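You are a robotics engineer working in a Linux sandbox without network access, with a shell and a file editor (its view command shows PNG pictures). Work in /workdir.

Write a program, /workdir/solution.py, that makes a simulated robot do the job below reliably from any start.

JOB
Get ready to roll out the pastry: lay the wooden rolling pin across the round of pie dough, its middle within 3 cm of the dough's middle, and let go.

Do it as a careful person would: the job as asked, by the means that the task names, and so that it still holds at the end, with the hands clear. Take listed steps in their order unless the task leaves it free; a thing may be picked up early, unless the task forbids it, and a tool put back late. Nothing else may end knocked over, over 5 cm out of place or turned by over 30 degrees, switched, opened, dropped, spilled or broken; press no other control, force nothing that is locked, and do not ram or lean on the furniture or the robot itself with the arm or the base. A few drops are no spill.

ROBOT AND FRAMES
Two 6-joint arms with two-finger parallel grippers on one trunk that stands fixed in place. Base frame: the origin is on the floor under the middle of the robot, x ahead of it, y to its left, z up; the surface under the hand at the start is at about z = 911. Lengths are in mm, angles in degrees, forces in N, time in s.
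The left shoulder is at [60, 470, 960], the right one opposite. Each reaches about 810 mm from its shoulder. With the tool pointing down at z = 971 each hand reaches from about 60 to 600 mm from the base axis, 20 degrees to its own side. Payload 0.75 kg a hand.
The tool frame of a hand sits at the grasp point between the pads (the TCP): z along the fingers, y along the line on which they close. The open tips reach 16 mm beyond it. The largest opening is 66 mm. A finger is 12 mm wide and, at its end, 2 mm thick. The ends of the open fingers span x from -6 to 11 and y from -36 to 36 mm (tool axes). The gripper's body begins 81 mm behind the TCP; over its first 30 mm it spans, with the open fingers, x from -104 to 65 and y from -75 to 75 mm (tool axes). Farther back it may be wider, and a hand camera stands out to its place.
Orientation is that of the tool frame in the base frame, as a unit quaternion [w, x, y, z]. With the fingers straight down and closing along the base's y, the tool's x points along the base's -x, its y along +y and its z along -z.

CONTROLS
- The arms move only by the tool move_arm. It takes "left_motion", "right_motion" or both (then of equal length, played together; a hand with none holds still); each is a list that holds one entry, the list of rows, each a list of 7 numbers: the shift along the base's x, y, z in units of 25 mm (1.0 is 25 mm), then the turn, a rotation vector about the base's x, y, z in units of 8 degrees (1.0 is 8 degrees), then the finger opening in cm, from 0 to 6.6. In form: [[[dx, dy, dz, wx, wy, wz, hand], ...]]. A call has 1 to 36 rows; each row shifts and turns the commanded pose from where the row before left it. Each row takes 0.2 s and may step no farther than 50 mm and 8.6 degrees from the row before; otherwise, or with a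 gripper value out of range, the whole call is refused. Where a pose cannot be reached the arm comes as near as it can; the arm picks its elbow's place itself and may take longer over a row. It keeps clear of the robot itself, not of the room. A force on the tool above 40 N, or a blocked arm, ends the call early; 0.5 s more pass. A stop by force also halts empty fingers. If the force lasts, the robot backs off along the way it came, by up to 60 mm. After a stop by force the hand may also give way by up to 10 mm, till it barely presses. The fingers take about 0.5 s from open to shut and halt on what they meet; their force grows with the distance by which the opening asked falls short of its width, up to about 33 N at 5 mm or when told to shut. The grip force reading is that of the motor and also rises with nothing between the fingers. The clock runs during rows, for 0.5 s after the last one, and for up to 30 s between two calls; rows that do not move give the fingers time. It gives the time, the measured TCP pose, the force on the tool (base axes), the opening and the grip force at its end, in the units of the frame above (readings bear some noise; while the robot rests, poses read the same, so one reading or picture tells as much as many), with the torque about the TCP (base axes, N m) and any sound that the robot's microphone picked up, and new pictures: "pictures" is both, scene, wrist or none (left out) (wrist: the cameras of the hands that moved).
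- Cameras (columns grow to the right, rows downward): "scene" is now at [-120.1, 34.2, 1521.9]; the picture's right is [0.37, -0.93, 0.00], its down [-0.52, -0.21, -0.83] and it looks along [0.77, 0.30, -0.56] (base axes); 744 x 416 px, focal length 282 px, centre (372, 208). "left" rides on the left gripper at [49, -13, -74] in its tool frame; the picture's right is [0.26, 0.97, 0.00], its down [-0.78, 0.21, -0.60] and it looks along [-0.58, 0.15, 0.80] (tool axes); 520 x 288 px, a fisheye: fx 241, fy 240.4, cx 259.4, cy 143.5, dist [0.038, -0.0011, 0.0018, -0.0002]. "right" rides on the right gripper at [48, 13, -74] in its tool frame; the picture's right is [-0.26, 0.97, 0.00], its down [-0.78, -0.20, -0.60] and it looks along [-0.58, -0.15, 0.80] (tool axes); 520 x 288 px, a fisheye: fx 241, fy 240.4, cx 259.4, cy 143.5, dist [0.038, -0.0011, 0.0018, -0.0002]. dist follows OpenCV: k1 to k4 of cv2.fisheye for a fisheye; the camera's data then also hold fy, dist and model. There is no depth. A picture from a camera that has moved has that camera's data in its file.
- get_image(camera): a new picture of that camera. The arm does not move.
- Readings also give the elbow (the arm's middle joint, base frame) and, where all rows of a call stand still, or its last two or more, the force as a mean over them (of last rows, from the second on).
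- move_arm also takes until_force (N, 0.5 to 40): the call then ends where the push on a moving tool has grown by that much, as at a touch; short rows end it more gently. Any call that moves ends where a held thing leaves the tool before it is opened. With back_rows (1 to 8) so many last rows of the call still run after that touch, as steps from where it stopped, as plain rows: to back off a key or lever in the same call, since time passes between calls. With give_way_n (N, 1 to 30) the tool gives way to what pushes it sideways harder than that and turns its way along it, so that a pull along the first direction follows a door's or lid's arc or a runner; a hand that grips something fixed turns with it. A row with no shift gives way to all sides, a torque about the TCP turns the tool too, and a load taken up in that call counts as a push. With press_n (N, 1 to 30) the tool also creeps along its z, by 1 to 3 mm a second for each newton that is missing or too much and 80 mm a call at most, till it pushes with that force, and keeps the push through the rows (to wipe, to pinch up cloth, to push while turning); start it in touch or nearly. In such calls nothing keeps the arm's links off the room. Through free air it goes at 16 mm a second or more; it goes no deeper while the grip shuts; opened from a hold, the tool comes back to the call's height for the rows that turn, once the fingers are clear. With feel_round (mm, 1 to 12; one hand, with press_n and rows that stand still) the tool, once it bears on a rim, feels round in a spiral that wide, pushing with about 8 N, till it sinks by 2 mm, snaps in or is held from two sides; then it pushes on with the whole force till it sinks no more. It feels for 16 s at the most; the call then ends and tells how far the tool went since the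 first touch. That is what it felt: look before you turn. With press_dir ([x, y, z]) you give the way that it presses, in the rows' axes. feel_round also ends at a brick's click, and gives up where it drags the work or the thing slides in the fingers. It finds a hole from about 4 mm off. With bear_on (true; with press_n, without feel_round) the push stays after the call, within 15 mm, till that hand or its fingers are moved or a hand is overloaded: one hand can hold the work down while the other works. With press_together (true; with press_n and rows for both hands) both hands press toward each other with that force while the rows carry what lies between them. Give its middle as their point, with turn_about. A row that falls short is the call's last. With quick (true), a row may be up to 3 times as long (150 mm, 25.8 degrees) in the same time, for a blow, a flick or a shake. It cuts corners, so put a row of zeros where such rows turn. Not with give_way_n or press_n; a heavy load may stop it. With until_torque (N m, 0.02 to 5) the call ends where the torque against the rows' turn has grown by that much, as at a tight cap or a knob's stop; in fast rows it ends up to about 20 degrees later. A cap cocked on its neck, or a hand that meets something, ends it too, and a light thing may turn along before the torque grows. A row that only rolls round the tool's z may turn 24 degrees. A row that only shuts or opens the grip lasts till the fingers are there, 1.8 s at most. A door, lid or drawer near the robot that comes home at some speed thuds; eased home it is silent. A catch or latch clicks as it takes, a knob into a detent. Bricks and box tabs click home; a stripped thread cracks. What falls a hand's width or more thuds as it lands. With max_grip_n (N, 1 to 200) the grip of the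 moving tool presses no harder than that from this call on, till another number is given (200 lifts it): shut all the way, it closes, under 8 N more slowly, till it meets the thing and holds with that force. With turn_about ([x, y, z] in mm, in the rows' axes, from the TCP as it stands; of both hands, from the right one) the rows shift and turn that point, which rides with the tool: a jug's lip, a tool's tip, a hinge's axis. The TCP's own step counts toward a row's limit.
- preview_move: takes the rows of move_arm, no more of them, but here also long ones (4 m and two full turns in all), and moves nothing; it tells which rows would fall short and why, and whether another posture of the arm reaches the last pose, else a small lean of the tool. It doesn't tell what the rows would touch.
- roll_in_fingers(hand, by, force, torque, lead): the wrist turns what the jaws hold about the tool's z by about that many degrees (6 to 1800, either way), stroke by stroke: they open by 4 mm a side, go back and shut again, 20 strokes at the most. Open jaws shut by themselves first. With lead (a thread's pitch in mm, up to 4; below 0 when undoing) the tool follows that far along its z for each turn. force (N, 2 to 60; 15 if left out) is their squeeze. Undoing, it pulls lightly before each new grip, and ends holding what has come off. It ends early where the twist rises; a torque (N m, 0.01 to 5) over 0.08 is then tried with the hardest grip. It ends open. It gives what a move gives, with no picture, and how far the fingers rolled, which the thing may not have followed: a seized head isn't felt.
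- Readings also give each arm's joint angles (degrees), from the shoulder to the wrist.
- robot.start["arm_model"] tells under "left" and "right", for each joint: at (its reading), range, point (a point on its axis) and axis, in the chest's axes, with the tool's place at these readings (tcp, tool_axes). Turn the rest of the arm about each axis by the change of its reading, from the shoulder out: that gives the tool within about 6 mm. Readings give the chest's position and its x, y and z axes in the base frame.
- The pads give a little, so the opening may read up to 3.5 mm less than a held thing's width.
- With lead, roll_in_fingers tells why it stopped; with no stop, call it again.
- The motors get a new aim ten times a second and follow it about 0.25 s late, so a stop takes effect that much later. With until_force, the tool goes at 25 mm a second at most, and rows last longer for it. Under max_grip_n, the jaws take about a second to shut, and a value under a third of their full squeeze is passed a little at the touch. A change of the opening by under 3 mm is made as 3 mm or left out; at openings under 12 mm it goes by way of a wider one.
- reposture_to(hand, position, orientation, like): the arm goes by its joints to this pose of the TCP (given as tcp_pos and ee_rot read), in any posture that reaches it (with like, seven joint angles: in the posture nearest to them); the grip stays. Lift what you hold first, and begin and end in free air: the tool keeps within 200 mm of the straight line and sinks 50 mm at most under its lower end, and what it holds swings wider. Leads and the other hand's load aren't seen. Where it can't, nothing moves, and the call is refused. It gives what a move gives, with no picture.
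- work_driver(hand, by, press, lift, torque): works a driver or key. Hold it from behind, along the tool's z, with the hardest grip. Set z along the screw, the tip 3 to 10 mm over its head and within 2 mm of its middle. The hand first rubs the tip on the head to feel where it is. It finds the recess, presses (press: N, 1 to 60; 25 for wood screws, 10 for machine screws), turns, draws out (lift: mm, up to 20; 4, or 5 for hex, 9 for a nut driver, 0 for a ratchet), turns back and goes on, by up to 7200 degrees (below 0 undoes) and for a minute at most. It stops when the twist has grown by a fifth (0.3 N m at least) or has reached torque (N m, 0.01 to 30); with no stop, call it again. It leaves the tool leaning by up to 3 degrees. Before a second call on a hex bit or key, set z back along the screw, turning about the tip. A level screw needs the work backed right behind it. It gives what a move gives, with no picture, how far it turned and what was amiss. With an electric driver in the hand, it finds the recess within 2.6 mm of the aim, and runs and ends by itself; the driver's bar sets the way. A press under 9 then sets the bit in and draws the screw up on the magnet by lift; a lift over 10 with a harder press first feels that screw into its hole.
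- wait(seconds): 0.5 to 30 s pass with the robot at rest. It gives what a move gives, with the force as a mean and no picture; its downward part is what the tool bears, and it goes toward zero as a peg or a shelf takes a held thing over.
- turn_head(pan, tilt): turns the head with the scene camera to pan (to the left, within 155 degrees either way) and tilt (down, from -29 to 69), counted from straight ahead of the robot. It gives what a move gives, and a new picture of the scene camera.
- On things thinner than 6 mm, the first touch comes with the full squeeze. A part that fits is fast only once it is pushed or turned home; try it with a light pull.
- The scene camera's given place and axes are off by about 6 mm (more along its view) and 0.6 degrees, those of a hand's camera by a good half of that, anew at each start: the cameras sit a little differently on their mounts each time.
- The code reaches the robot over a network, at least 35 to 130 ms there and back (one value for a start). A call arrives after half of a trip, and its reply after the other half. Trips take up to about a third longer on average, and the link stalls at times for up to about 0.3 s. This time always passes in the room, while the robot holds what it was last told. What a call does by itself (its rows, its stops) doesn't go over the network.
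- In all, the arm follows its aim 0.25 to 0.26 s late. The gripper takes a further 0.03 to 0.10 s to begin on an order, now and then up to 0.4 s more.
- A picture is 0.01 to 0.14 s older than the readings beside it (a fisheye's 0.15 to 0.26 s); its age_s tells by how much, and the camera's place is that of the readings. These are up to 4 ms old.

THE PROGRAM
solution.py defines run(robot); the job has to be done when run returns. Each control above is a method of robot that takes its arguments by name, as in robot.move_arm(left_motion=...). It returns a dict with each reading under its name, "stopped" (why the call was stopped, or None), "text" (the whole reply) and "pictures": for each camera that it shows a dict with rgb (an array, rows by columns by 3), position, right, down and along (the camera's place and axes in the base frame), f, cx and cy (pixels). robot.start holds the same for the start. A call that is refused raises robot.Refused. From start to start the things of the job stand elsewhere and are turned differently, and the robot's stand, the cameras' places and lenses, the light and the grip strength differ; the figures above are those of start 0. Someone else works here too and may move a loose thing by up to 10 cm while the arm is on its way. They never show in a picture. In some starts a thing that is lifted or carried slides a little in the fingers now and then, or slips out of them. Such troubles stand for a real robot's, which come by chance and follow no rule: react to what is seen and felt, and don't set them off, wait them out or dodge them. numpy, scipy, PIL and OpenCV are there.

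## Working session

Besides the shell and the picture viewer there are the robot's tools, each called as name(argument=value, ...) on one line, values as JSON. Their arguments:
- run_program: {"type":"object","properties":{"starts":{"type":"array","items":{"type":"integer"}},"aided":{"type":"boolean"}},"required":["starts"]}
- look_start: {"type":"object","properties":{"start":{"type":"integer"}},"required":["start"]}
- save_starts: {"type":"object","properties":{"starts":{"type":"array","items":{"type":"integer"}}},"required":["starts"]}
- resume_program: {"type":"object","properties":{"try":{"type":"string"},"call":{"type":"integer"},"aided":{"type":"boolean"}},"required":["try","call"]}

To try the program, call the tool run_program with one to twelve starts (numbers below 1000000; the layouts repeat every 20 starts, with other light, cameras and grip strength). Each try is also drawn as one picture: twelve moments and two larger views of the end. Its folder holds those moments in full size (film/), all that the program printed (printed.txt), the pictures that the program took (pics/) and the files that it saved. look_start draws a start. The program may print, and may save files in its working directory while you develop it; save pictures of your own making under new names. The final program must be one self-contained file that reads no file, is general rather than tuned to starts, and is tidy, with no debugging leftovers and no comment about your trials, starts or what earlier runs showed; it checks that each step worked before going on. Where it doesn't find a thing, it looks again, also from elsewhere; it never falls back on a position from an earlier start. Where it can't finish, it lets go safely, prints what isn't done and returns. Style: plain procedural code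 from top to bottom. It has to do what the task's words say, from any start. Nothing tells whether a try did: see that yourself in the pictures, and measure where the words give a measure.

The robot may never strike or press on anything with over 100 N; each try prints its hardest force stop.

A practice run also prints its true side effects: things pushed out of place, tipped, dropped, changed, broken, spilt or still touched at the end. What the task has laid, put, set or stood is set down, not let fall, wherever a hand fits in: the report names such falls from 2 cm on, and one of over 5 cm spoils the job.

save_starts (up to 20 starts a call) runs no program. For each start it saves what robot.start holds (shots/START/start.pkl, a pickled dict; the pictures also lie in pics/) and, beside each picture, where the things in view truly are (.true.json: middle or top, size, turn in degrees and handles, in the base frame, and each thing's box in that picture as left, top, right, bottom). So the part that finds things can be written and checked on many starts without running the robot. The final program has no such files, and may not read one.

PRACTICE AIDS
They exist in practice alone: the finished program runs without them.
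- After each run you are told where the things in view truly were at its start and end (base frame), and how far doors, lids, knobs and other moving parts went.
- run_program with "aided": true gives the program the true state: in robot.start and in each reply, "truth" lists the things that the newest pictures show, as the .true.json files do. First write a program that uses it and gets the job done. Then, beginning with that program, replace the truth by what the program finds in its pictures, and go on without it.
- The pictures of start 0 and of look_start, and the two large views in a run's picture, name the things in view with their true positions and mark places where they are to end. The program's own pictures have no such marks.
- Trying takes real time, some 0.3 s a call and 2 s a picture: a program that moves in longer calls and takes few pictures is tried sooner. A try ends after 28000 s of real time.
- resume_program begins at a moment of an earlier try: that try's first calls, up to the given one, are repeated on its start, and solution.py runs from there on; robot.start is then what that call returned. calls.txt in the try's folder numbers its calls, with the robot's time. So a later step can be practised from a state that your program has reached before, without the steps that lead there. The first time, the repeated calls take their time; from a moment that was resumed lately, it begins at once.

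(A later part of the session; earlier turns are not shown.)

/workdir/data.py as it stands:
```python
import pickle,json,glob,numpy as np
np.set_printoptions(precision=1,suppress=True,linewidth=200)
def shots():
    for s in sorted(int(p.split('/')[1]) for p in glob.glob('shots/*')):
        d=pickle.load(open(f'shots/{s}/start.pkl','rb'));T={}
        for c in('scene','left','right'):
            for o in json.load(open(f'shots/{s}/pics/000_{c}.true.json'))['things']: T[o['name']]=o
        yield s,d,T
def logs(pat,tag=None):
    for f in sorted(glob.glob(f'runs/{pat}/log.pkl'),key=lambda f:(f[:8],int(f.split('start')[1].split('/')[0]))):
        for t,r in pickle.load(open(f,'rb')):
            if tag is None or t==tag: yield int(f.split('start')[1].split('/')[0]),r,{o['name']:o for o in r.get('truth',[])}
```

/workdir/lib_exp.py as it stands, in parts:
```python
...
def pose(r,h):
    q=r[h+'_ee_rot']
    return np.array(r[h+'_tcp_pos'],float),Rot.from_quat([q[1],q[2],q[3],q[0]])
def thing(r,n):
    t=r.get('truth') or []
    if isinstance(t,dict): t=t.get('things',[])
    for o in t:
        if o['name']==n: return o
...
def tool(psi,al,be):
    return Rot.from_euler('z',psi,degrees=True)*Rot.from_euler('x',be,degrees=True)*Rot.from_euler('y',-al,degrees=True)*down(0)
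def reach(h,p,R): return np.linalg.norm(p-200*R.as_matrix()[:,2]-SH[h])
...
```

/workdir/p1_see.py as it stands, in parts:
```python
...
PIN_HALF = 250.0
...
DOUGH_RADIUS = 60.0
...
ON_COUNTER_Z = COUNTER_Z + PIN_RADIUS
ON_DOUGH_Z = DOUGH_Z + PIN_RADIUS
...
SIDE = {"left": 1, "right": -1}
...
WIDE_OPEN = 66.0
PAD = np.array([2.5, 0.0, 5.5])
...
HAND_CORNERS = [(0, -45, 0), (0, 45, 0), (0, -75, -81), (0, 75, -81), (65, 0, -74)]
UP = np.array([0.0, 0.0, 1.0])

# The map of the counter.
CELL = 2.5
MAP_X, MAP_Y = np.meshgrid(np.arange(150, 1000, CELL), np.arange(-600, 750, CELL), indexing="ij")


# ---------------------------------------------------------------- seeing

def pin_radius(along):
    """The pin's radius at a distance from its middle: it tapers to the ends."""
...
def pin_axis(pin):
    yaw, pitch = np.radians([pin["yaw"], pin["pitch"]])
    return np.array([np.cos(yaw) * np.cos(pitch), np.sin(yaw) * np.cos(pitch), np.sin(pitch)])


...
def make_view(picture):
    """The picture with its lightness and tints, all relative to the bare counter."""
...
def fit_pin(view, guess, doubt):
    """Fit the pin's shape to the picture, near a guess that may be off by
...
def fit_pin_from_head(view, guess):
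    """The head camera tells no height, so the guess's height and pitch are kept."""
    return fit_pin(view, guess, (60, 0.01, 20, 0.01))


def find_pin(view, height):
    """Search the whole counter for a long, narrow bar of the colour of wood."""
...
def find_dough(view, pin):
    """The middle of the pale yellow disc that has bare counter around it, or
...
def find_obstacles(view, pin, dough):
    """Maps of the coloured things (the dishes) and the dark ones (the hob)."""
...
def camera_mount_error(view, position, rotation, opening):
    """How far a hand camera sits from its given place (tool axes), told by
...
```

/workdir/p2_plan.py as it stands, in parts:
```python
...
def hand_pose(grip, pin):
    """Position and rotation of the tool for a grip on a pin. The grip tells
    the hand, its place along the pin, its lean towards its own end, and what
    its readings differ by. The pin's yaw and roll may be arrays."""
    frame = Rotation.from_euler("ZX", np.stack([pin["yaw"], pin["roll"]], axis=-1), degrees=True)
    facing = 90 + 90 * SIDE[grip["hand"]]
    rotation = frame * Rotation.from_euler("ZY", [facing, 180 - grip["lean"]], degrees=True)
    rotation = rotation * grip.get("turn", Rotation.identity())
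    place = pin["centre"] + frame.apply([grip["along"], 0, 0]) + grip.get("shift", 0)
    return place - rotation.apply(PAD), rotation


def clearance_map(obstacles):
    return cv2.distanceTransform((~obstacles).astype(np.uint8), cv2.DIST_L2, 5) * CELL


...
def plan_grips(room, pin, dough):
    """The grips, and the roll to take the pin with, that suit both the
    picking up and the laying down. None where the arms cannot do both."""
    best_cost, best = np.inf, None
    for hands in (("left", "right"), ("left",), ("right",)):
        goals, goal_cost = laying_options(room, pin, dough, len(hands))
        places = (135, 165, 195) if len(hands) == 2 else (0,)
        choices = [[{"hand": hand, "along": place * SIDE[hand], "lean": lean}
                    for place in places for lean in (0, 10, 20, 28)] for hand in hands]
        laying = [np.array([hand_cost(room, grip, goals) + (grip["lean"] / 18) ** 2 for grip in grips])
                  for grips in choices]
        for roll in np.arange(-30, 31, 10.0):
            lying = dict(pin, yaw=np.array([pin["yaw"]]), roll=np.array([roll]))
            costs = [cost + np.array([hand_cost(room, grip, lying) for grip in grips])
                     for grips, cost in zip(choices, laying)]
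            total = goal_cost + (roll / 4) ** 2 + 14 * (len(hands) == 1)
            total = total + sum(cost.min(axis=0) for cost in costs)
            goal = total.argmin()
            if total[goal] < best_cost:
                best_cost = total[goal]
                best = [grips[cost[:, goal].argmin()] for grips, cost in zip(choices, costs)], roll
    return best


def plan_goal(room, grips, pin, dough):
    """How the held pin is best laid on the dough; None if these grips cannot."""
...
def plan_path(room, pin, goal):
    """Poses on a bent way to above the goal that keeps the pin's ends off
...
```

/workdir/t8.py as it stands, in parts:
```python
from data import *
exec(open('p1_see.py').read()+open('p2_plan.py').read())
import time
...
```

```bash
cd /workdir && cat > t9.py <<'E'
from data import *
from lib_exp import *
for tag,up in(('high',140),('hover',50)):
  for s,r,T in logs('006*',tag):
    pin=np.array(T['rolling pin']['centre']);al=[0,15,28][int(pin[0])%3]
    for h,(sa,flip) in {'left':(170,1),'right':(-170,0)}.items():
        R=tool(90+180*flip,al,0);p=pin+[0,sa,up]-5*R.as_matrix()[:,2]
        pm,Rm=pose(r,h)
        if tag=='hover' or reach(h,pm,Rm)>530: print(tag,s,h[0],al,'reach %.0f'%reach(h,p,R),pm-p,(Rm*R.inv()).as_rotvec(degrees=True),r[h+'_contact_force'],r[h+'_joint angles'][3],r['stopped'])
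E
python t9.py
```

```text
high 20 r 15 reach 607 [ 1.2 -1.3 -4.6] [-0.   0.5 -0.1] [-6.0, -5.7, -0.7] 13.9 None
high 22 r 28 reach 543 [-1.  -4.9  3.8] [-0.   1.7  0.1] [-16.2, -12.1, -10.2] 62.8 None
high 24 r 0 reach 570 [ 1.5 -2.   6. ] [ 0.2  1.4 -0.3] [-13.5, -17.9, -12.5] 47.9 None
high 25 r 28 reach 541 [-2.6 -5.9  3.3] [-0.2  1.8  0.3] [-18.5, -13.5, -10.0] 64.1 None
high 26 r 0 reach 547 [-0.3 -2.6  3.3] [-0.2  1.8 -0.6] [-13.4, -18.1, -12.2] 60.7 None
high 27 r 0 reach 608 [ 0.1 -2.2 -3.6] [-0.2  0.3 -0.3] [-3.8, -7.8, -2.2] 13.6 None
high 28 r 28 reach 549 [-2.2 -2.7 -6.2] [-0.3  0.7 -0.6] [-18.6, -14.2, -9.1] 63.3 None
high 29 r 0 reach 610 [ -2.1 -13.9   4.4] [-0.4  2.  -2.3] [-9.0, -13.9, -7.2] 18.0 None
high 30 r 0 reach 632 [ -6.5 -45.6  13.8] [ 0.1  1.4 -8.9] [-8.3, -11.1, -5.1] 16.3 None
high 31 r 0 reach 648 [-19.5 -59.2   9.1] [  0.    0.5 -12.9] [-4.5, -6.2, -0.7] 13.2 None
hover 20 l 15 reach 422 [-0.5  2.   5.8] [-0.3  1.  -0.1] [2.2, 0.4, 7.9] 101.8 None
hover 20 r 15 reach 567 [ -0.5  -0.8 -24.4] [-1.7  1.8  0.1] [18.6, 22.3, 3.3] 53.2 None
hover 21 l 15 reach 471 [-1.9  2.9  8.5] [-0.3  1.3 -0.2] [2.7, -1.5, 7.5] 88.2 None
hover 21 r 15 reach 464 [ 1.7 -2.4  4.9] [0.1 1.1 0.1] [0.1, 0.2, 5.3] 89.8 None
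hover 22 l 28 reach 430 [0.2 1.2 4.2] [-0.3  1.  -0.2] [2.4, 0.9, 7.8] 99.8 None
hover 22 r 28 reach 501 [-2.3 -3.4  7.7] [0.2 1.4 0.4] [2.5, 1.1, 6.9] 78.9 None
hover 23 l 0 reach 411 [0.4 1.6 7.4] [-0.4  1.1 -0.2] [-0.9, -1.1, 5.6] 104.7 None
hover 23 r 0 reach 477 [ 0.2 -1.8  8.5] [0.2 1.3 0. ] [2.3, 2.8, 6.5] 85.8 None
hover 24 l 0 reach 422 [ 2.3 -0.9  7.3] [-0.5  1.   0.2] [1.3, -1.8, 7.2] 101.0 None
hover 24 r 0 reach 526 [-0.5 -1.7 -8.8] [-1.3  2.6 -0.3] [14.4, 16.9, 3.2] 69.7 None
hover 25 l 28 reach 446 [-1.5  3.   3.9] [-0.2  1.  -0.3] [3.4, -0.5, 7.0] 95.8 None
hover 25 r 28 reach 498 [-0.7 -3.   8.1] [0.2 1.1 0.5] [4.4, 3.2, 7.7] 79.2 None
hover 26 l 0 reach 432 [-1.3 -0.3  7.2] [-0.4  1.4  0.2] [0.8, -2.8, 6.5] 98.9 None
hover 26 r 0 reach 500 [-0.9 -3.5 -4.8] [-0.9  2.3 -0.5] [12.4, 14.5, 4.3] 79.3 None
hover 27 l 0 reach 358 [-2.1  1.3  5.8] [-0.5  0.8  0.3] [0.3, 1.0, 6.7] 118.2 None
hover 27 r 0 reach 567 [ -0.8  -0.2 -22.2] [-1.9  1.3 -0.2] [15.6, 28.5, 5.0] 53.3 None
hover 28 l 28 reach 434 [-1.5  1.9  3.9] [-0.6  0.7 -0.2] [2.9, -0.3, 7.2] 99.3 None
hover 28 r 28 reach 507 [-0.3 -0.8  1.7] [0.1 0.  0.2] [3.9, 2.4, 6.6] 77.7 None
hover 29 l 0 reach 381 [-2.1  1.6  7.6] [-0.6  0.8  0.3] [1.0, 0.7, 6.4] 112.4 None
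hover 29 r 0 reach 568 [ -3.1 -12.4 -11.7] [-1.9  2.8 -2.2] [15.9, 25.5, 5.7] 55.1 None
hover 30 l 0 reach 396 [-5.2 13.3 12.5] [-0.6  0.8  7.5] [1.3, -0.7, 6.0] 109.5 None
hover 30 r 0 reach 592 [ -6.9 -47.1  -4.6] [-1.9  2.5 -8.6] [15.5, 23.4, 4.2] 56.6 None
hover 31 l 0 reach 482 [-13.1  16.9  11.9] [-0.3  0.8  7.5] [1.8, -0.4, 7.3] 88.7 None
hover 31 r 0 reach 610 [-19.4 -57.3 -10.8] [ -1.5   1.9 -12.6] [20.0, 19.3, 5.0] 54.7 None
```

```bash
cd /workdir && python - <<'E'
s=open('p1_see.py').read()
s=s.replace('''UP = np.array([0.0, 0.0, 1.0])
''','''UP = np.array([0.0, 0.0, 1.0])
POINTING_DOWN = Rotation.from_euler("y", 180, degrees=True)
PARKED = {hand: (np.array([300.0, 470.0 * side, 1158.0]), POINTING_DOWN) for hand, side in SIDE.items()}
HEAD_ANGLES = [(6, 45), (25, 40), (-15, 45), (6, 60)]

# The job.
ATTEMPTS = 6
WELL_CENTRED = 18.0
TOLERANCE = 30.0
''')
open('p1_see.py','w').write(s)
E
cat > p3_act.py <<'E'
# ---------------------------------------------------------------- moving
# "now" always holds the robot's newest reply.

def tool_pose(now, hand):
    w, x, y, z = now[hand + "_ee_rot"]
    return np.array(now[hand + "_tcp_pos"], float), Rotation.from_quat([x, y, z, w])


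def grip_poses(grips, pin, rise=0.0):
    return {grip["hand"]: hand_pose(grip, dict(pin, centre=pin["centre"] + rise * UP)) for grip in grips}


def shifted_poses(now, hands, shift):
    return {hand: (tool_pose(now, hand)[0] + shift, tool_pose(now, hand)[1]) for hand in hands}


def distance_left(now, targets):
    return max(np.linalg.norm(position - tool_pose(now, hand)[0]) for hand, (position, _) in targets.items())


def move(robot, now, targets, opening, step=40.0, **options):
    """Move the hands straight to their target poses. The rows are counted from
    the readings, so each move also makes up for the lag of the one before."""
    changes = {}
    for hand, (position, rotation) in targets.items():
        here, turned = tool_pose(now, hand)
        changes[hand] = position - here, (rotation * turned.inv()).as_rotvec(degrees=True)
    length = max(max(np.linalg.norm(shift), 5 * np.linalg.norm(turn)) for shift, turn in changes.values())
    count = int(np.clip(np.ceil(length / step), 1, 36))
    for hand, (shift, turn) in changes.items():
        row = np.r_[shift / count / 25, turn / count / 8, opening / 10]
        options[hand + "_motion"] = [[row.tolist()] * count]
    now.update(robot.move_arm(**options))


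def settle(robot, now, targets, opening, step=40.0, within=4.0):
    """Move till the readings show the hands at their targets; tells whether they got near."""
    for _ in range(4):
        move(robot, now, targets, opening, step)
        if distance_left(now, targets) < within:
            break
    return distance_left(now, targets) < within + 10


def hold_still(robot, now, hands, opening, rows=2, **options):
    motions = {hand + "_motion": [[[0.0] * 6 + [float(opening) / 10]] * rows] for hand in hands}
    now.update(robot.move_arm(**motions, **options))


def holding(now, grips):
    """The hands whose fingers are shut on something as thick as the pin."""
    return [grip["hand"] for grip in grips if 24 < now[grip["hand"] + "_opening"] < 45]


def carry_to(robot, now, grips, pin, within):
    """Bring the held pin to a pose; tells whether it is still held and got near."""
    for _ in range(4):
        targets = grip_poses(grips, pin)
        if len(grips) == 2:
            # The hands keep their spacing, so that they never pull against each other.
            spacing = np.linalg.norm(tool_pose(now, "left")[0] - tool_pose(now, "right")[0])
            span = targets["left"][0] - targets["right"][0]
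            slack = span * (spacing / np.linalg.norm(span) - 1) / 2
            targets = {hand: (position + SIDE[hand] * slack, rotation)
                       for hand, (position, rotation) in targets.items()}
        move(robot, now, targets, 0, step=15.0)
        if len(holding(now, grips)) < len(grips):
            return False
        if distance_left(now, targets) < within:
            break
    return distance_left(now, targets) < within + 12


# ------------------------------------------------------------- the steps
# A "scene" holds the pin, the dough's middle and the maps of what is in the way.
# A step returns what went wrong, or None.

def read_scene(picture):
    view = make_view(picture)
    pin = find_pin(view, ON_COUNTER_Z)
    dough = pin and find_dough(view, pin)
    if dough is None:
        return None
    offset = dough - pin["centre"]
    if abs(np.cross(pin_axis(pin), offset)[2]) < DOUGH_RADIUS and np.linalg.norm(offset) < PIN_HALF:
        pin = find_pin(view, ON_DOUGH_Z) or pin
    dishes, hob = find_obstacles(view, pin, dough)
    return {"pin": pin, "dough": dough, "room": clearance_map(dishes | hob)}


def survey(robot, now):
    """Take the arms out of the way and find the things: with the head camera
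    at several angles, then with each hand's camera from above the counter."""
    settle(robot, now, PARKED, WIDE_OPEN, within=25.0)
    for pan, tilt in HEAD_ANGLES:
        now.update(robot.turn_head(pan=pan, tilt=tilt))
        scene = read_scene(now["pictures"]["scene"])
        if scene:
            return scene
    for hand, side in SIDE.items():
        lookout = np.array([300.0, 150.0 * side, 1158.0]), POINTING_DOWN
        settle(robot, now, {hand: lookout}, WIDE_OPEN, within=25.0)
        hold_still(robot, now, [hand], WIDE_OPEN, pictures="wrist")
        scene = read_scene(now["pictures"][hand])
        settle(robot, now, PARKED, WIDE_OPEN, within=25.0)
        if scene:
            return scene
    return None


def off_centre(scene):
    return np.linalg.norm((scene["pin"]["centre"] - scene["dough"])[:2])


def free_opening(pin):
    """Fingers that are rolled about the pin open less, to keep the lower one off the counter."""
    return np.interp(abs(pin["roll"]), [10, 25], [WIDE_OPEN, 52])


def pin_from_hand(now, grip, pin):
    """The pin as that hand's newest picture shows it, or None."""
    hand = grip["hand"]
    position, rotation = tool_pose(now, hand)
    view = make_view(now["pictures"][hand])
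    if "mount" not in grip:
        grip["mount"] = camera_mount_error(view, position, rotation, now[hand + "_opening"])
    view["position"] = view["position"] + rotation.apply(grip["mount"])
    return fit_pin(view, dict(pin, centre=pin["centre"] + grip["shift"]), (30, 15, 8, 8))


def aim_grip(now, grip, pin, lengthwise=False):
    """Correct a grip by what its hand's camera sees: across the pin and, where
    an end is in close view, lengthwise. Tells whether the pin was seen."""
    seen = pin_from_hand(now, grip, pin)
    if seen is None:
        return False
    position, rotation = tool_pose(now, grip["hand"])
    pad, axis = position + rotation.apply(PAD), pin_axis(pin)
    skew = Rotation.from_rotvec(np.cross(axis, pin_axis(seen)))
    change = pad + skew.inv().apply(seen["centre"] - pad) - pin["centre"] - grip["shift"]
    grip["shift"] = grip["shift"] + (change if lengthwise else change - (change @ axis) * axis)
    grip["turn"] = rotation.inv() * skew * rotation
    return True


def pin_has_moved(now, pin):
    seen = find_pin(make_view(now["pictures"]["scene"]), pin["centre"][2])
    return seen is not None and (np.linalg.norm(seen["centre"] - pin["centre"]) > 20
                                 or abs(seen["yaw"] - pin["yaw"]) > 5)


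def take_pin(robot, now, scene, grips):
    """Come down on the pin in stages, looking at each, and shut the fingers on it."""
    pin, hands = scene["pin"], [grip["hand"] for grip in grips]
    opening = free_opening(pin)
    if len(grips) == 1:
        # One hand has to hit the balance point, so it first looks at the pin's end.
        over_end = [dict(grips[0], along=(PIN_HALF + 25) * SIDE[hands[0]])]
        move(robot, now, grip_poses(over_end, pin, 130), opening)
        settle(robot, now, grip_poses(over_end, pin, 80), opening, within=12.0)
        hold_still(robot, now, hands, opening, pictures="wrist")
        if not aim_grip(now, grips[0], pin, lengthwise=True):
            return "the hand's camera does not see the pin's end"
    else:
        move(robot, now, grip_poses(grips, pin, 100), opening)

    if not settle(robot, now, grip_poses(grips, pin, 55), opening, step=25.0, within=8.0):
        return "the hands do not get above the pin"
    for stage in ("above", "around"):
        hold_still(robot, now, hands, opening, pictures="both")
        if pin_has_moved(now, pin):
            return "the pin has moved"
        if not all(aim_grip(now, grip, pin) for grip in grips):
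            return "a hand's camera does not see the pin"
        if stage == "above":
            settle(robot, now, grip_poses(grips, pin, 42), opening, step=15.0, within=5.0)
            move(robot, now, grip_poses(grips, pin, 8), opening, step=10.0, until_force=15)
    if not settle(robot, now, grip_poses(grips, pin), opening, step=8.0, within=3.0):
        return "the fingers do not get around the pin"
    hold_still(robot, now, hands, 44, rows=1)
    hold_still(robot, now, hands, 0, rows=3)
    return None if holding(now, grips) == hands else "the fingers missed the pin"


def look_at_load(robot, scene, grips, pin):
    """Bring the grips and the dough's place up to date with a new picture from
    the head. Returns the held pin where it is seen."""
    view = make_view(robot.get_image(camera="scene")["pictures"]["scene"])
    seen = fit_pin_from_head(view, pin) or pin
    dough = find_dough(view, seen)
    if dough is not None and np.linalg.norm(dough - scene["dough"]) > 15:
        scene["dough"] = dough
    for grip in grips:
        grip["shift"] = grip["shift"] + pin["centre"] - seen["centre"]
    return dict(pin, centre=seen["centre"])


def carry_pin(robot, now, scene, grips):
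    """Lift the pin and move it till it is seen right above the dough's middle."""
    pin = scene["pin"]
    for _ in range(4):
        goal = plan_goal(scene["room"], grips, pin, scene["dough"])
        if goal is None:
            return "the dough cannot be reached with this grip"
        path = plan_path(scene["room"], pin, goal)
        for index, pin in enumerate(path):
            if not carry_to(robot, now, grips, pin, 12.0 if 0 < index < len(path) - 1 else 5.0):
                return "the pin slipped or was held up on its way"
        pin = scene["pin"] = look_at_load(robot, scene, grips, pin)
        if off_centre(scene) < 7:
            break
    return None


def set_down(robot, now, hands):
    """Lower the held pin in short steps till its weight is felt to be taken."""
    lightest = np.inf
    for _ in range(60):
        before = np.mean([now[hand + "_tcp_pos"][2] for hand in hands])
        move(robot, now, shifted_poses(now, hands, -3 * UP), 0)
        height = np.mean([now[hand + "_tcp_pos"][2] for hand in hands])
        push = sum(now[hand + "_contact_force"][2] for hand in hands)
        if push > lightest + 8 and height < ON_DOUGH_Z + 18 or height < ON_COUNTER_Z - 5:
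            return
        if before - height > 2 and np.isinf(lightest):
            lightest = push


def let_go(robot, now, hands, opening):
    """Open the fingers and draw them off the pin the way they point, then upwards."""
    hold_still(robot, now, hands, opening, rows=3)
    start = {hand: tool_pose(now, hand) for hand in hands}
    for back, rise in ((12, 3), (28, 5), (50, 10), (70, 70)):
        targets = {hand: (position - back * rotation.apply(UP) + rise * UP, rotation)
                   for hand, (position, rotation) in start.items()}
        move(robot, now, targets, opening, step=15.0)


def run(robot):
    now = dict(robot.start)
    problem = None
    scene = survey(robot, now)
    for _ in range(ATTEMPTS):
        if scene is None or off_centre(scene) < WELL_CENTRED:
            break
        plan = plan_grips(scene["room"], scene["pin"], scene["dough"])
        if plan is None:
            problem = "the arms cannot reach both the pin and the dough"
            break
        grips, scene["pin"]["roll"] = plan
        problem = take_pin(robot, now, scene, grips) or carry_pin(robot, now, scene, grips)
        if problem:
            print("Starting over:", problem)
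        if holding(now, grips):
            set_down(robot, now, holding(now, grips))
        let_go(robot, now, [grip["hand"] for grip in grips], free_opening(scene["pin"]))
        scene = survey(robot, now)

    if scene is None:
        print("Not done: the rolling pin or the dough is not to be seen.")
    elif off_centre(scene) > TOLERANCE:
        print(f"Not done: the pin lies {off_centre(scene):.0f} mm from the dough's middle;",
              problem or "it did not stay where it was laid.")
    else:
        print(f"The pin lies across the dough, {off_centre(scene):.0f} mm from its middle.")
E
python - <<'E'
s=open('/workdir/p2_plan.py').read()
s=s.replace('rotation * grip.get("turn", Rotation.identity())','rotation * grip["turn"]').replace('grip.get("shift", 0)','grip["shift"]')
s=s.replace('''[[{"hand": hand, "along": place * SIDE[hand], "lean": lean}
''','''[[{"hand": hand, "along": place * SIDE[hand], "lean": lean,
                     "shift": np.zeros(3), "turn": Rotation.identity()}
''')
open('/workdir/p2_plan.py','w').write(s)
E
cat > p4_dev.py <<'E'


# ---- DEV LOGGING
import pickle, sys, copy, traceback
_run = run
LOG = []
class _R:
    def __init__(s, r): s.r = r; s.start = r.start; s.Refused = r.Refused
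    def __getattr__(s, n):
        f = getattr(s.r, n)
        def g(**k):
            fr = sys._getframe(1); names = []; loc = {}
            while fr and fr.f_code.co_name != '_dev':
                names.append(fr.f_code.co_name)
                for key in ('targets', 'grips', 'pin'):
                    if key in fr.f_locals and key not in loc: loc[key] = copy.deepcopy(fr.f_locals[key])
                if fr.f_locals.get('scene') and 'scene' not in loc:
                    loc['scene'] = copy.deepcopy({a: b for a, b in fr.f_locals['scene'].items() if a in ('pin', 'dough')})
                fr = fr.f_back
            out = f(**k)
            LOG.append(('/'.join(names[::-1][1:]), dict(out, _call=n, _args=k, _loc=loc)))
            return out
        return g
def _dev(robot):
    LOG.append(('start', dict(robot.start, _call='start', _args={}, _loc={})))
    try:
        _run(_R(robot))
    finally:
        pickle.dump(LOG, open('log.pkl', 'wb'))
run = _dev
E
cat > mk.sh <<'E'
#!/bin/bash
cd /workdir
if [ "$1" = final ]; then cat p1_see.py p2_plan.py p3_act.py > solution.py; else cat p1_see.py p2_plan.py p3_act.py p4_dev.py $1 > solution.py; fi
python -c "import solution" && wc -l solution.py
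E
chmod +x mk.sh; ./mk.sh
cat > tr.py <<'E'
import sys,glob,pickle,numpy as np
from lib_exp import pose,thing,reach
np.set_printoptions(precision=1,suppress=True,linewidth=250)
f=lambda a,p=0:'['+' '.join('%.*f'%(p,x) for x in a)+']'
L=pickle.load(open(sorted(glob.glob(f'runs/{sys.argv[1]}/log.pkl'))[-1],'rb'))
lo,hi=(int(sys.argv[2]),int(sys.argv[3])) if len(sys.argv)>2 else (0,999)
last=None
for i,(t,r) in enumerate(L):
    if not lo<=i<=hi: continue
    s=f"{i} {r.get('time_s','')} {t[:24]}"
    loc=r['_loc']
    g=loc.get('grips')
    if g:
        d=' '.join(f"{x['hand'][0]} s{x['along']:.0f} l{x['lean']} sh{f(x['shift'])} tu{f(x['turn'].as_rotvec(degrees=True))}" for x in g)
        if d!=last: print('   GRIPS',d);last=d
    for h in('left','right'):
        if h+'_motion' in r['_args']:
            p,R=pose(r,h);s+=f" |{h[0]} {f(p)}"
            if h in loc.get('targets',{}): s+=f" e{f(p-loc['targets'][h][0])}"
            s+=f" F{f(r[h+'_contact_force'])} o{r[h+'_opening']:.0f}"
    a=thing(r,'rolling pin');b=thing(r,'pie dough')
    if a and r.get('pictures'): s+=f" PIN{f(a['centre'])} y{a.get('yaw',0)%180:.0f} t{a.get('tilt')}"
    if b and r.get('pictures'): s+=f" D{f(b['centre'][:2])}"
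    if r.get('stopped'): s+=' STOP '+r['stopped'][:90]
    print(s)
E
```

```text
710 solution.py
```

run_program(starts=[40,42], aided=true)

```text
start 40: the program ran to its end; ended at 66 s after 60 calls; force stops 0; side effects: none; picture: runs/009_start40/film.png
truly, at the start (base frame, mm): rolling pin middle [406.0, 145.0, 931.0], turned -90.0 degrees; pie dough middle [577.0, 127.0, 918.0]; front left hob knob middle [388.0, -428.0, 924.0], turned to 0.0 degrees (shut 0.0, open 180.0); back left hob knob middle [388.0, -518.0, 924.0], turned to 0.0 degrees (shut 0.0, open 180.0); back right hob knob middle [388.0, -608.0, 924.0], turned to 0.0 degrees (shut 0.0, open 180.0); front right hob knob middle [388.0, -698.0, 924.0], turned to 0.0 degrees (shut 0.0, open 180.0); oven mode dial middle [224.0, -362.0, 817.0], turned to 0.0 degrees (shut 0.0, open 270.0); hob grate middle [624.0, -384.0, 931.0], turned -90.0 degrees; oven temperature dial middle [224.0, -702.0, 817.0], turned to 0.0 degrees (shut 0.0, open 260.0); baking unit top drawer middle [481.0, 240.0, 744.0], slid to 0.0 (shut 0.0, open 420.0)
truly, at the end (base frame, mm): rolling pin middle [573.0, 123.0, 945.0], turned -104.0 degrees; pie dough middle [578.0, 127.0, 918.0]; front left hob knob middle [388.0, -428.0, 924.0], turned to 0.0 degrees (shut 0.0, open 180.0); back left hob knob middle [388.0, -518.0, 924.0], turned to 0.0 degrees (shut 0.0, open 180.0); back right hob knob middle [388.0, -608.0, 924.0], turned to 0.0 degrees (shut 0.0, open 180.0); front right hob knob middle [388.0, -698.0, 924.0], turned to 0.0 degrees (shut 0.0, open 180.0); cherry pie middle [579.0, 570.0, 939.0], turned -90.0 degrees; oven mode dial middle [224.0, -362.0, 817.0],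 turned to 0.0 degrees (shut 0.0, open 270.0); white pie dish middle [579.0, 570.0, 932.0], turned -90.0 degrees; hob grate middle [624.0, -384.0, 931.0], turned -90.0 degrees; oven temperature dial middle [224.0, -702.0, 817.0], turned to 0.0 degrees (shut 0.0, open 260.0)
truly, parts that move: front left hob knob turns from 0 (shut) to 180 (open) degrees: 0 at the start, 0 to 0 on the way, 0 at the end; back left hob knob turns from 0 (shut) to 180 (open) degrees: 0 at the start, 0 to 0 on the way, 0 at the end; back right hob knob turns from 0 (shut) to 180 (open) degrees: 0 at the start, 0 to 0 on the way, 0 at the end; front right hob knob turns from 0 (shut) to 180 (open) degrees: 0 at the start, 0 to 0 on the way, 0 at the end; oven mode dial turns from 0 (shut) to 270 (open) degrees: 0 at the start, 0 to 0 on the way, 0 at the end; oven temperature dial turns from 0 (shut) to 260 (open) degrees: 0 at the start, 0 to 0 on the way, 0 at the end; baking unit top drawer slides from 0 (shut) to 420 (open) mm: 0 at the start, 0 to 0 on the way, 0 at the end; baking unit middle drawer slides from 0 (shut) to 420 (open) mm: 0 at the start, 0 to 0 on the way, 0 at the end
The pin lies across the dough, 13 mm from its middle.

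start 42: the program ran to its end; ended at 60 s after 49 calls; force stops 0; side effects: none; picture: runs/009_start42/film.png
truly, at the start (base frame, mm): rolling pin middle [419.0, 81.0, 931.0], turned -90.0 degrees; pie dough middle [580.0, 181.0, 918.0]; back left hob knob middle [438.0, -518.0, 924.0], turned to 0.0 degrees (shut 0.0, open 180.0); front left hob knob middle [438.0, -428.0, 924.0], turned to 0.0 degrees (shut 0.0, open 180.0); back right hob knob middle [438.0, -608.0, 924.0], turned to 0.0 degrees (shut 0.0, open 180.0); cherry pie middle [485.0, 509.0, 939.0], turned -90.0 degrees; front right hob knob middle [438.0, -698.0, 924.0], turned to 0.0 degrees (shut 0.0, open 180.0); white pie dish middle [485.0, 509.0, 932.0], turned -90.0 degrees; oven mode dial middle [274.0, -362.0, 817.0], turned to 0.0 degrees (shut 0.0, open 270.0); baking unit top drawer middle [531.0, 240.0, 744.0], slid to 0.0 (shut 0.0, open 420.0); oven temperature dial middle [274.0, -702.0, 817.0], turned to 0.0 degrees (shut 0.0, open 260.0); hob grate middle [674.0, -384.0, 931.0], turned -90.0 degrees
truly, at the end (base frame, mm): rolling pin middle [582.0, 187.0, 942.0], turned -41.0 degrees; pie dough middle [580.0, 181.0, 918.0]; front left hob knob middle [438.0, -428.0, 924.0], turned to 0.0 degrees (shut 0.0, open 180.0); back left hob knob middle [438.0, -518.0, 924.0], turned to 0.0 degrees (shut 0.0, open 180.0); back right hob knob middle [438.0, -608.0, 924.0], turned to 0.0 degrees (shut 0.0, open 180.0); cherry pie middle [485.0, 509.0, 939.0], turned -90.0 degrees; white pie dish middle [485.0, 509.0, 932.0], turned -90.0 degrees; front right hob knob middle [438.0, -698.0, 924.0], turned to 0.0 degrees (shut 0.0, open 180.0); oven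 mode dial middle [274.0, -362.0, 817.0], turned to 0.0 degrees (shut 0.0, open 270.0); oven temperature dial middle [274.0, -702.0, 817.0], turned to 0.0 degrees (shut 0.0, open 260.0); hob grate middle [674.0, -384.0, 931.0], turned -90.0 degrees
truly, parts that move: back left hob knob turns from 0 (shut) to 180 (open) degrees: 0 at the start, 0 to 0 on the way, 0 at the end; front left hob knob turns from 0 (shut) to 180 (open) degrees: 0 at the start, 0 to 0 on the way, 0 at the end; back right hob knob turns from 0 (shut) to 180 (open) degrees: 0 at the start, 0 to 0 on the way, 0 at the end; front right hob knob turns from 0 (shut) to 180 (open) degrees: 0 at the start, 0 to 0 on the way, 0 at the end; oven mode dial turns from 0 (shut) to 270 (open) degrees: 0 at the start, 0 to 0 on the way, 0 at the end; baking unit top drawer slides from 0 (shut) to 420 (open) mm: 0 at the start, 0 to 0 on the way, 0 at the end; oven temperature dial turns from 0 (shut) to 260 (open) degrees: 0 at the start, 0 to 0 on the way, 0 at the end; baking unit middle drawer slides from 0 (shut) to 420 (open) mm: 0 at the start, 0 to 0 on the way, 0 at the end
The pin lies across the dough, 16 mm from its middle.
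```

```bash
cd /workdir && python tr.py 009_start40; python tr.py 009_start42
```

```text
0 0.0 start PIN[406 145 931] y90 t0 D[577 127]
1 2.0 survey/settle/move |l [300 469 1156] e[0 -1 -2] F[6 -1 -2] o66 |r [301 -470 1158] e[1 0 -0] F[1 -0 0] o66
2 3.2 survey PIN[406 145 931] y90 t0 D[577 127]
   GRIPS l s195 l0 sh[0 0 0] tu[0 0 0] r s-195 l28 sh[0 0 0] tu[0 0 0]
3 7.2 take_pin/move |l [411 336 1040] e[-5 2 3] F[-14 5 -6] o66 |r [417 -58 1033] e[-2 -4 -4] F[-14 -12 -6] o66
4 8.2 take_pin/settle/move |l [419 332 997] e[4 -2 5] F[2 -0 6] o66 |r [421 -52 997] e[2 2 5] F[2 1 6] o66
5 9.2 take_pin/hold_still |l [419 332 996] F[1 0 7] o66 |r [421 -51 997] F[2 2 6] o66 PIN[406 145 931] y90 t0 D[577 127]
   GRIPS l s195 l0 sh[-5 -0 2] tu[0 3 6] r s-195 l28 sh[-9 -0 -9] tu[-2 7 -4]
6 11.4 take_pin/settle/move |l [410 333 980] e[-0 -0 0] F[2 1 6] o66 |r [408 -54 969] e[-2 -0 -2] F[-12 -14 -3] o66
7 13.4 take_pin/move |l [409 334 946] e[-1 -0 0] F[3 1 8] o66 |r [412 -52 938] e[2 1 2] F[3 1 6] o66
8 14.4 take_pin/hold_still |l [409 334 946] F[4 -0 6] o66 |r [412 -52 938] F[2 1 7] o66 PIN[406 145 931] y90 t0 D[577 127]
   GRIPS l s195 l0 sh[-5 -0 -5] tu[-0 1 7] r s-195 l28 sh[-13 -0 -12] tu[-2 6 -4]
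9 16.1 take_pin/settle/move |l [410 333 931] e[-0 -1 0] F[2 -2 7] o66 |r [406 -53 919] e[-0 0 -6] F[9 6 8] o66
10 16.9 take_pin/settle/move |l [410 333 931] e[-0 -1 -0] F[2 -2 8] o66 |r [406 -53 919] e[-1 1 -6] F[10 9 3] o66
11 17.7 take_pin/settle/move |l [410 334 929] e[0 0 -2] F[-6 2 2] o66 |r [406 -53 918] e[-1 0 -7] F[15 15 -1] o66
12 18.7 take_pin/settle/move |l [410 334 929] e[-1 0 -2] F[-3 -0 2] o66 |r [404 -54 920] e[-3 -1 -5] F[3 3 -6] o66
13 19.8 take_pin/hold_still |l [410 334 929] F[-2 -0 1] o44 |r [404 -54 920] F[4 4 -6] o44
14 21.2 take_pin/hold_still |l [410 334 929] F[-4 0 0] o33 |r [404 -55 920] F[6 6 0] o35
15 22.6 carry_pin/carry_to/move |l [408 335 957] e[-2 0 -14] F[-0 -2 -12] o33 |r [407 -54 957] e[0 1 -8] F[2 2 -11] o35
16 23.4 carry_pin/carry_to/move |l [410 335 969] e[0 1 -2] F[-1 -0 -12] o33 |r [409 -53 970] e[3 1 4] F[14 14 -2] o35
17 24.3 carry_pin/carry_to/move |l [411 335 970] e[0 1 -1] F[0 -1 -12] o33 |r [409 -54 970] e[3 0 5] F[16 16 -1] o35
18 25.1 carry_pin/carry_to/move |l [410 334 972] e[0 -0 1] F[-1 0 -11] o33 |r [408 -55 968] e[1 -1 2] F[14 15 -1] o35
19 26.5 carry_pin/carry_to/move |l [462 328 983] e[-4 -2 12] F[-14 4 -6] o33 |r [433 -58 964] e[-4 0 -1] F[15 15 0] o34
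20 27.3 carry_pin/carry_to/move |l [467 328 973] e[1 -1 2] F[-14 4 -5] o33 |r [434 -57 964] e[-3 -0 -1] F[6 6 -4] o34
21 28.8 carry_pin/carry_to/move |l [520 321 969] e[-1 -3 -2] F[-16 3 -4] o33 |r [465 -59 973] e[-2 0 8] F[-11 -9 -6] o34
22 30.2 carry_pin/carry_to/move |l [575 315 966] e[-2 -1 -4] F[-19 3 -5] o33 |r [497 -58 972] e[-1 1 8] F[-13 -11 -4] o34
23 31.6 carry_pin/carry_to/move |l [630 305 966] e[-1 -3 -4] F[-22 2 -5] o33 |r [531 -59 965] e[2 -0 0] F[-12 -11 -2] o34
24  carry_pin/look_at_load PIN[582 126 969] y75 t31 D[577 127]
   GRIPS l s195 l0 sh[-14 -7 -5] tu[-0 1 7] r s-195 l28 sh[-22 -7 -12] tu[-2 6 -4]
25 33.0 carry_pin/carry_to/move |l [634 306 987] e[3 -0 -8] F[-19 1 -10] o33 |r [533 -58 982] e[3 -1 -8] F[-11 -8 -7] o34
26 33.8 carry_pin/carry_to/move |l [632 307 986] e[1 0 -9] F[-6 -1 -10] o33 |r [531 -58 983] e[1 -0 -7] F[-6 -5 -8] o34
27 34.6 carry_pin/carry_to/move |l [632 307 986] e[1 0 -8] F[7 -5 -9] o33 |r [532 -58 985] e[2 -0 -5] F[-1 -1 -8] o34
28 35.4 carry_pin/carry_to/move |l [632 307 996] e[1 0 1] F[14 -7 -5] o33 |r [531 -58 987] e[2 0 -3] F[23 20 1] o34
29 36.2 carry_pin/carry_to/move |l [624 302 999] e[2 2 4] F[26 -10 1] o33 |r [522 -64 991] e[1 1 2] F[20 19 -0] o34
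30  carry_pin/look_at_load PIN[573 122 999] y75 t31 D[577 127]
   GRIPS l s195 l0 sh[-21 -9 -5] tu[-0 1 7] r s-195 l28 sh[-29 -9 -12] tu[-2 6 -4]
31 37.4 set_down/move |l [622 302 997] e[-1 -0 1] F[26 -10 1] o33 |r [521 -64 989] e[-1 -0 1] F[20 19 0] o34
32 38.2 set_down/move |l [622 302 995] e[-0 0 1] F[23 -10 1] o33 |r [520 -64 987] e[-0 -0 1] F[19 19 1] o34
33 39.0 set_down/move |l [622 301 992] e[-0 -0 0] F[23 -11 0] o33 |r [520 -64 985] e[-1 0 1] F[20 20 2] o34
34 39.8 set_down/move |l [622 301 989] e[-0 0 -0] F[23 -10 0] o33 |r [520 -64 982] e[0 0 -0] F[18 19 0] o34
35 40.6 set_down/move |l [622 301 986] e[-0 -0 1] F[22 -11 0] o33 |r [519 -64 979] e[-1 -0 0] F[19 20 0] o34
36 41.4 set_down/move |l [621 301 984] e[-0 0 1] F[21 -10 0] o33 |r [518 -64 976] e[-1 -0 0] F[19 18 1] o34
37 42.2 set_down/move |l [621 301 982] e[0 -0 1] F[22 -11 0] o33 |r [518 -64 976] e[0 0 3] F[16 15 0] o34
38 43.1 set_down/move |l [621 301 980] e[-0 0 1] F[20 -9 0] o33 |r [518 -64 974] e[-0 0 1] F[16 16 1] o34
39 43.9 set_down/move |l [621 301 978] e[-0 -0 1] F[20 -10 0] o33 |r [518 -64 972] e[-0 0 1] F[15 15 1] o34
40 44.7 set_down/move |l [621 301 977] e[0 0 2] F[17 -9 0] o33 |r [518 -63 970] e[0 0 2] F[14 14 1] o34
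41 45.5 set_down/move |l [621 301 976] e[0 -0 1] F[16 -8 2] o33 |r [518 -63 970] e[0 -0 2] F[12 13 2] o34
42 46.4 set_down/move |l [621 301 973] e[-0 -0 1] F[17 -9 1] o33 |r [518 -63 967] e[-0 0 1] F[11 12 1] o34
43 47.2 set_down/move |l [621 301 971] e[-0 0 1] F[15 -8 2] o33 |r [517 -63 966] e[-0 0 1] F[12 12 2] o34
44 48.0 set_down/move |l [621 301 969] e[-0 0 1] F[13 -8 2] o33 |r [517 -63 963] e[-0 0 1] F[12 13 1] o34
45 48.8 set_down/move |l [620 301 967] e[-1 0 1] F[14 -8 1] o33 |r [516 -63 961] e[-0 0 1] F[12 13 2] o34
46 49.6 set_down/move |l [621 301 967] e[0 -0 3] F[12 -8 1] o33 |r [517 -63 960] e[0 -0 2] F[9 11 2] o34
47 50.4 set_down/move |l [621 301 965] e[-0 -0 1] F[11 -7 2] o33 |r [517 -63 959] e[-0 0 2] F[7 8 2] o34
48 51.2 set_down/move |l [620 301 962] e[-1 0 0] F[10 -7 2] o33 |r [516 -63 956] e[-1 0 0] F[7 8 2] o34
49 52.1 set_down/move |l [620 301 960] e[-0 0 1] F[12 -7 2] o33 |r [515 -63 955] e[-1 0 1] F[8 8 3] o34
50 52.9 set_down/move |l [620 301 959] e[0 0 2] F[11 -6 2] o33 |r [515 -63 954] e[0 0 3] F[4 6 4] o34
51 53.7 set_down/move |l [620 301 957] e[-0 0 2] F[9 -5 3] o33 |r [515 -62 953] e[-0 0 1] F[4 7 4] o34
52 54.5 set_down/move |l [619 301 955] e[-0 0 1] F[8 -6 4] o33 |r [515 -62 951] e[-0 -0 2] F[2 4 4] o34
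53 55.3 set_down/move |l [620 301 955] e[0 0 3] F[5 -5 4] o33 |r [515 -62 950] e[0 0 2] F[3 6 6] o34
54 56.7 let_go/hold_still |l [622 307 954] F[11 -5 4] o53 |r [516 -64 947] F[-2 -1 2] o52
55 57.5 let_go/move |l [618 309 954] e[2 0 -14] F[21 -7 -1] o53 |r [512 -68 942] e[3 -0 -18] F[14 12 -2] o52
56 58.8 let_go/move |l [608 312 983] e[1 1 0] F[20 -6 -1] o53 |r [502 -72 973] e[2 0 -1] F[16 14 -1] o52
57 59.8 let_go/move |l [596 313 1008] e[1 -0 2] F[20 -5 1] o53 |r [489 -77 998] e[0 1 1] F[14 13 -1] o52
58 61.7 let_go/move |l [585 316 1079] e[0 1 -4] F[0 -1 -9] o53 |r [479 -84 1070] e[1 -0 -3] F[0 -0 -8] o52
59 65.2 survey/settle/move |l [304 468 1181] e[4 -2 23] F[11 -1 10] o66 |r [302 -471 1178] e[2 -1 20] F[1 1 -8] o66
60 66.3 survey PIN[573 123 945] y76 t33 D[578 127]
0 0.0 start PIN[419 81 931] y90 t0 D[580 181]
1 1.8 survey/settle/move |l [304 468 1158] e[4 -2 0] F[4 0 -2] o66 |r [300 -470 1158] e[0 -0 -0] F[4 -0 7] o66
2 3.0 survey PIN[419 81 931] y90 t0 D[580 181]
   GRIPS l s0 l28 sh[0 0 0] tu[0 0 0]
3 6.9 take_pin/move |l [413 354 1067] e[-8 3 -0] F[-14 2 -8] o66
4 7.9 take_pin/settle/move |l [424 348 1023] e[3 -2 6] F[3 1 8] o66
5 8.9 take_pin/hold_still |l [424 348 1022] F[4 0 7] o66 PIN[419 81 931] y90 t0 D[580 181]
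   GRIPS l s0 l28 sh[-3 3 7] tu[0 7 1]
6 11.9 take_pin/settle/move |l [419 81 992] e[-1 3 -7] F[-16 14 -7] o66
7 12.9 take_pin/hold_still |l [420 80 992] F[-16 16 -7] o66 PIN[419 81 931] y90 t0 D[580 181]
   GRIPS l s0 l28 sh[-4 3 3] tu[-0 2 -1]
8 14.7 take_pin/settle/move |l [420 75 968] e[1 -4 -13] F[16 -15 2] o66
9 15.6 take_pin/settle/move |l [419 78 981] e[-0 -1 -1] F[16 -15 2] o66
10 17.5 take_pin/move |l [418 80 956] e[-1 2 8] F[11 -9 3] o66
11 18.5 take_pin/hold_still |l [418 80 956] F[13 -10 2] o66 PIN[419 81 931] y90 t0 D[580 181]
   GRIPS l s0 l28 sh[-5 3 -1] tu[-0 1 -0]
12 20.2 take_pin/settle/move |l [418 78 947] e[0 -0 11] F[1 -1 6] o66
13 21.2 take_pin/settle/move |l [418 77 937] e[-0 -1 1] F[2 -2 5] o66
14 22.2 take_pin/hold_still |l [417 78 934] F[-7 5 1] o44
15 23.6 take_pin/hold_still |l [417 78 934] F[-9 7 0] o40
16 24.9 carry_pin/carry_to/move |l [416 81 952] e[-1 2 -24] F[-7 4 -13] o40
17 25.9 carry_pin/carry_to/move |l [420 78 968] e[2 -1 -7] F[-1 -1 -13] o40
18 26.7 carry_pin/carry_to/move |l [419 76 979] e[1 -2 3] F[13 -11 -6] o40
19 28.7 carry_pin/carry_to/move |l [474 114 978] e[-3 1 2] F[-5 3 -11] o40
20 30.3 carry_pin/carry_to/move |l [521 143 991] e[-2 0 15] F[-18 12 -7] o40
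21 31.4 carry_pin/carry_to/move |l [523 143 977] e[0 0 1] F[-20 12 -9] o40
22 32.6 carry_pin/carry_to/move |l [550 160 975] e[0 -0 -1] F[-22 11 -9] o40
23 33.8 carry_pin/carry_to/move |l [570 176 976] e[0 -1 0] F[-22 12 -9] o40
24 34.6 carry_pin/carry_to/move |l [577 186 976] e[-1 0 -0] F[-22 12 -8] o40
25  carry_pin/look_at_load PIN[575 190 970] y138 t6 D[580 181]
   GRIPS l s0 l28 sh[-3 -3 -1] tu[-0 1 -0]
26 35.7 set_down/move |l [577 186 975] e[0 0 2] F[-14 7 -4] o40
27 36.5 set_down/move |l [578 185 973] e[1 -1 1] F[-8 4 -2] o40
28 37.3 set_down/move |l [580 184 973] e[2 -1 3] F[4 -3 3] o40
29 38.1 set_down/move |l [580 184 970] e[0 0 -0] F[4 -2 4] o40
30 38.9 set_down/move |l [580 184 967] e[-0 -0 -0] F[5 -2 3] o40
31 39.8 set_down/move |l [580 185 964] e[0 0 0] F[4 -2 3] o40
32 40.6 set_down/move |l [580 185 961] e[0 0 0] F[4 -2 3] o40
33 41.4 set_down/move |l [580 185 957] e[-0 0 -0] F[4 -2 3] o40
34 42.2 set_down/move |l [580 185 954] e[-0 0 -0] F[5 -2 3] o40
35 43.0 set_down/move |l [580 185 952] e[-0 0 1] F[5 -2 4] o40
36 43.8 set_down/move |l [580 185 951] e[1 -0 2] F[4 -3 5] o40
37 44.6 set_down/move |l [581 184 951] e[1 -0 2] F[4 -2 6] o40
38 45.5 set_down/move |l [581 184 950] e[0 -0 2] F[3 -2 8] o40
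39 46.2 set_down/move |l [582 184 949] e[0 0 2] F[6 -4 8] o40
40 47.1 set_down/move |l [582 184 948] e[0 -0 3] F[5 -3 10] o40
41 47.9 set_down/move |l [583 184 947] e[1 -0 2] F[5 -4 12] o40
42 48.7 set_down/move |l [583 183 946] e[0 -0 2] F[8 -4 12] o40
43 51.4 let_go/hold_still |l [585 184 946] F[7 -3 2] o66
44 52.2 let_go/move |l [578 188 939] e[-1 1 -21] F[19 -9 6] o66
45 53.4 let_go/move |l [572 190 964] e[-0 -1 -12] F[18 -8 -0] o66
46 54.6 let_go/move |l [564 196 1000] e[1 -1 1] F[16 -10 2] o66
47 56.4 let_go/move |l [555 201 1073] e[1 -1 -4] F[-1 -0 -10] o66
48 59.1 survey/settle/move |l [304 473 1182] e[4 3 24] F[12 -1 11] o66 |r [302 -468 1156] e[2 2 -2] F[9 -1 9] o66
49 60.2 survey PIN[582 187 942] y139 t7 D[580 181]
```

View /workdir/runs/009_start40/film.png

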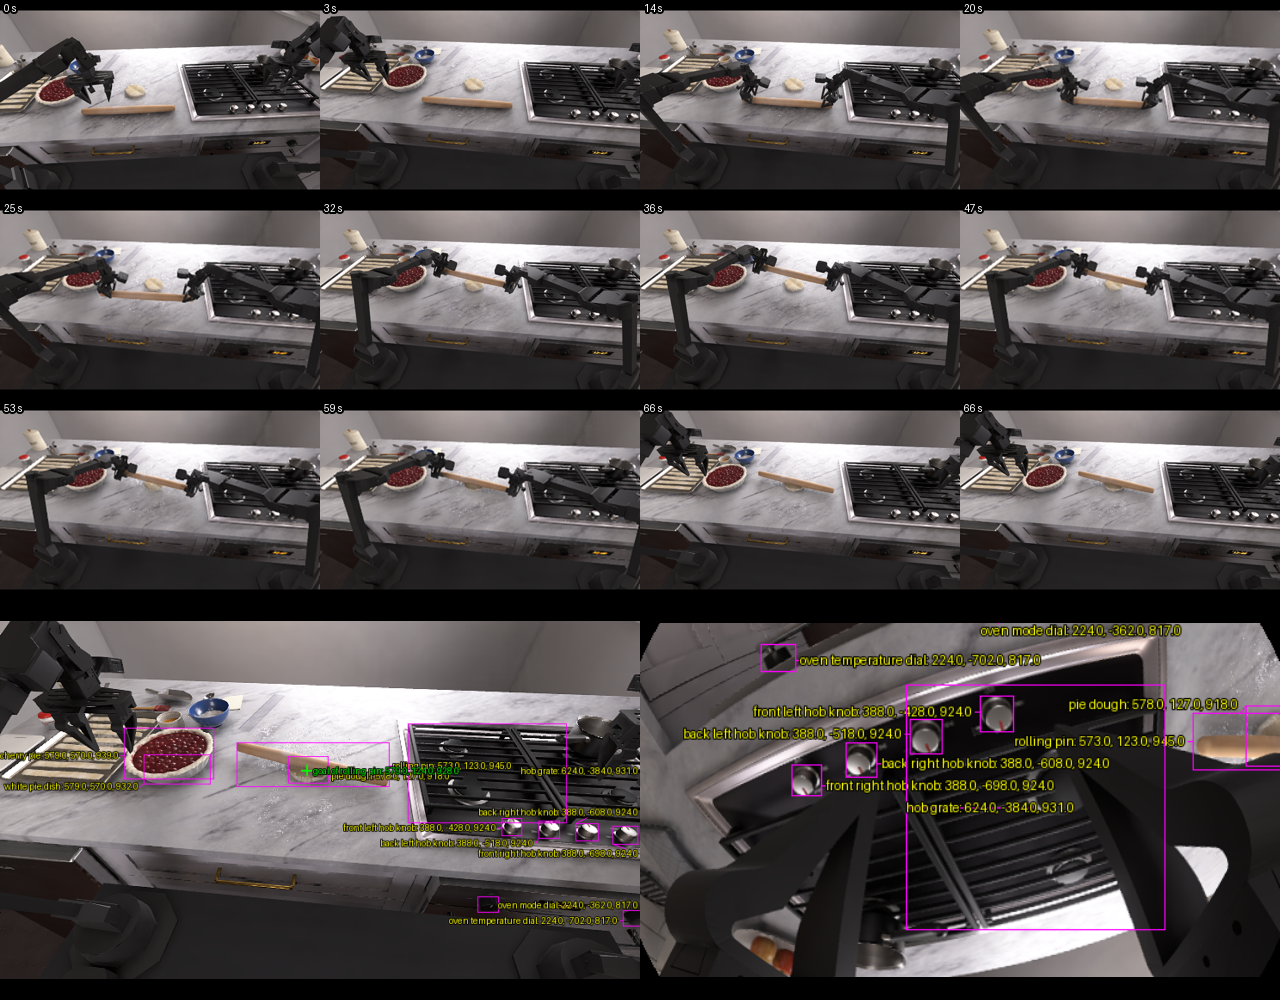

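```bash
cd /workdir && cat > t10.py <<'E'
import sys,glob,pickle,numpy as np
from lib_exp import *
L=pickle.load(open(sorted(glob.glob(f'runs/{sys.argv[1]}/log.pkl'))[-1],'rb'))
AM=L[0][1]['arm_model']
if len(sys.argv)>2: print(AM['left'])
E
python t10.py 009_start40 1
```

```text
{'at': [48.95, -1.53, 0.0, 77.33, -0.05, 104.83, 48.94], 'range': [[-175.0, 175.0], [-104.0, 70.0], [0.0, 0.0], [2.0, 178.0], [-175.0, 175.0], [-105.0, 126.0], [-175.0, 175.0]], 'point': [[60.0, 470.0, -48.1], [60.0, 470.0, 0.0], [60.0, 470.0, 0.0], [93.8, 431.1, 301.5], [221.2, 284.9, 350.5], [284.8, 211.8, 375.1], [284.1, 212.7, 270.3]], 'axis': [[0.0, 0.0, -1.0], [0.7542, 0.6567, 0.0], [0.0, 0.0, 0.0], [0.7542, 0.6567, 0.0], [-0.6366, 0.7311, -0.2452], [0.754, 0.6568, 0.0008], [0.0067, -0.0089, 0.9999]], 'slides': [False, False, False, False, False, False, False], 'tcp': [283.6, 213.6, 175.3], 'tool_axes': [[-1.0, -0.0009, 0.0059], [-0.0008, 1.0, 0.0089], [-0.0059, 0.0089, -0.9999]]}
```

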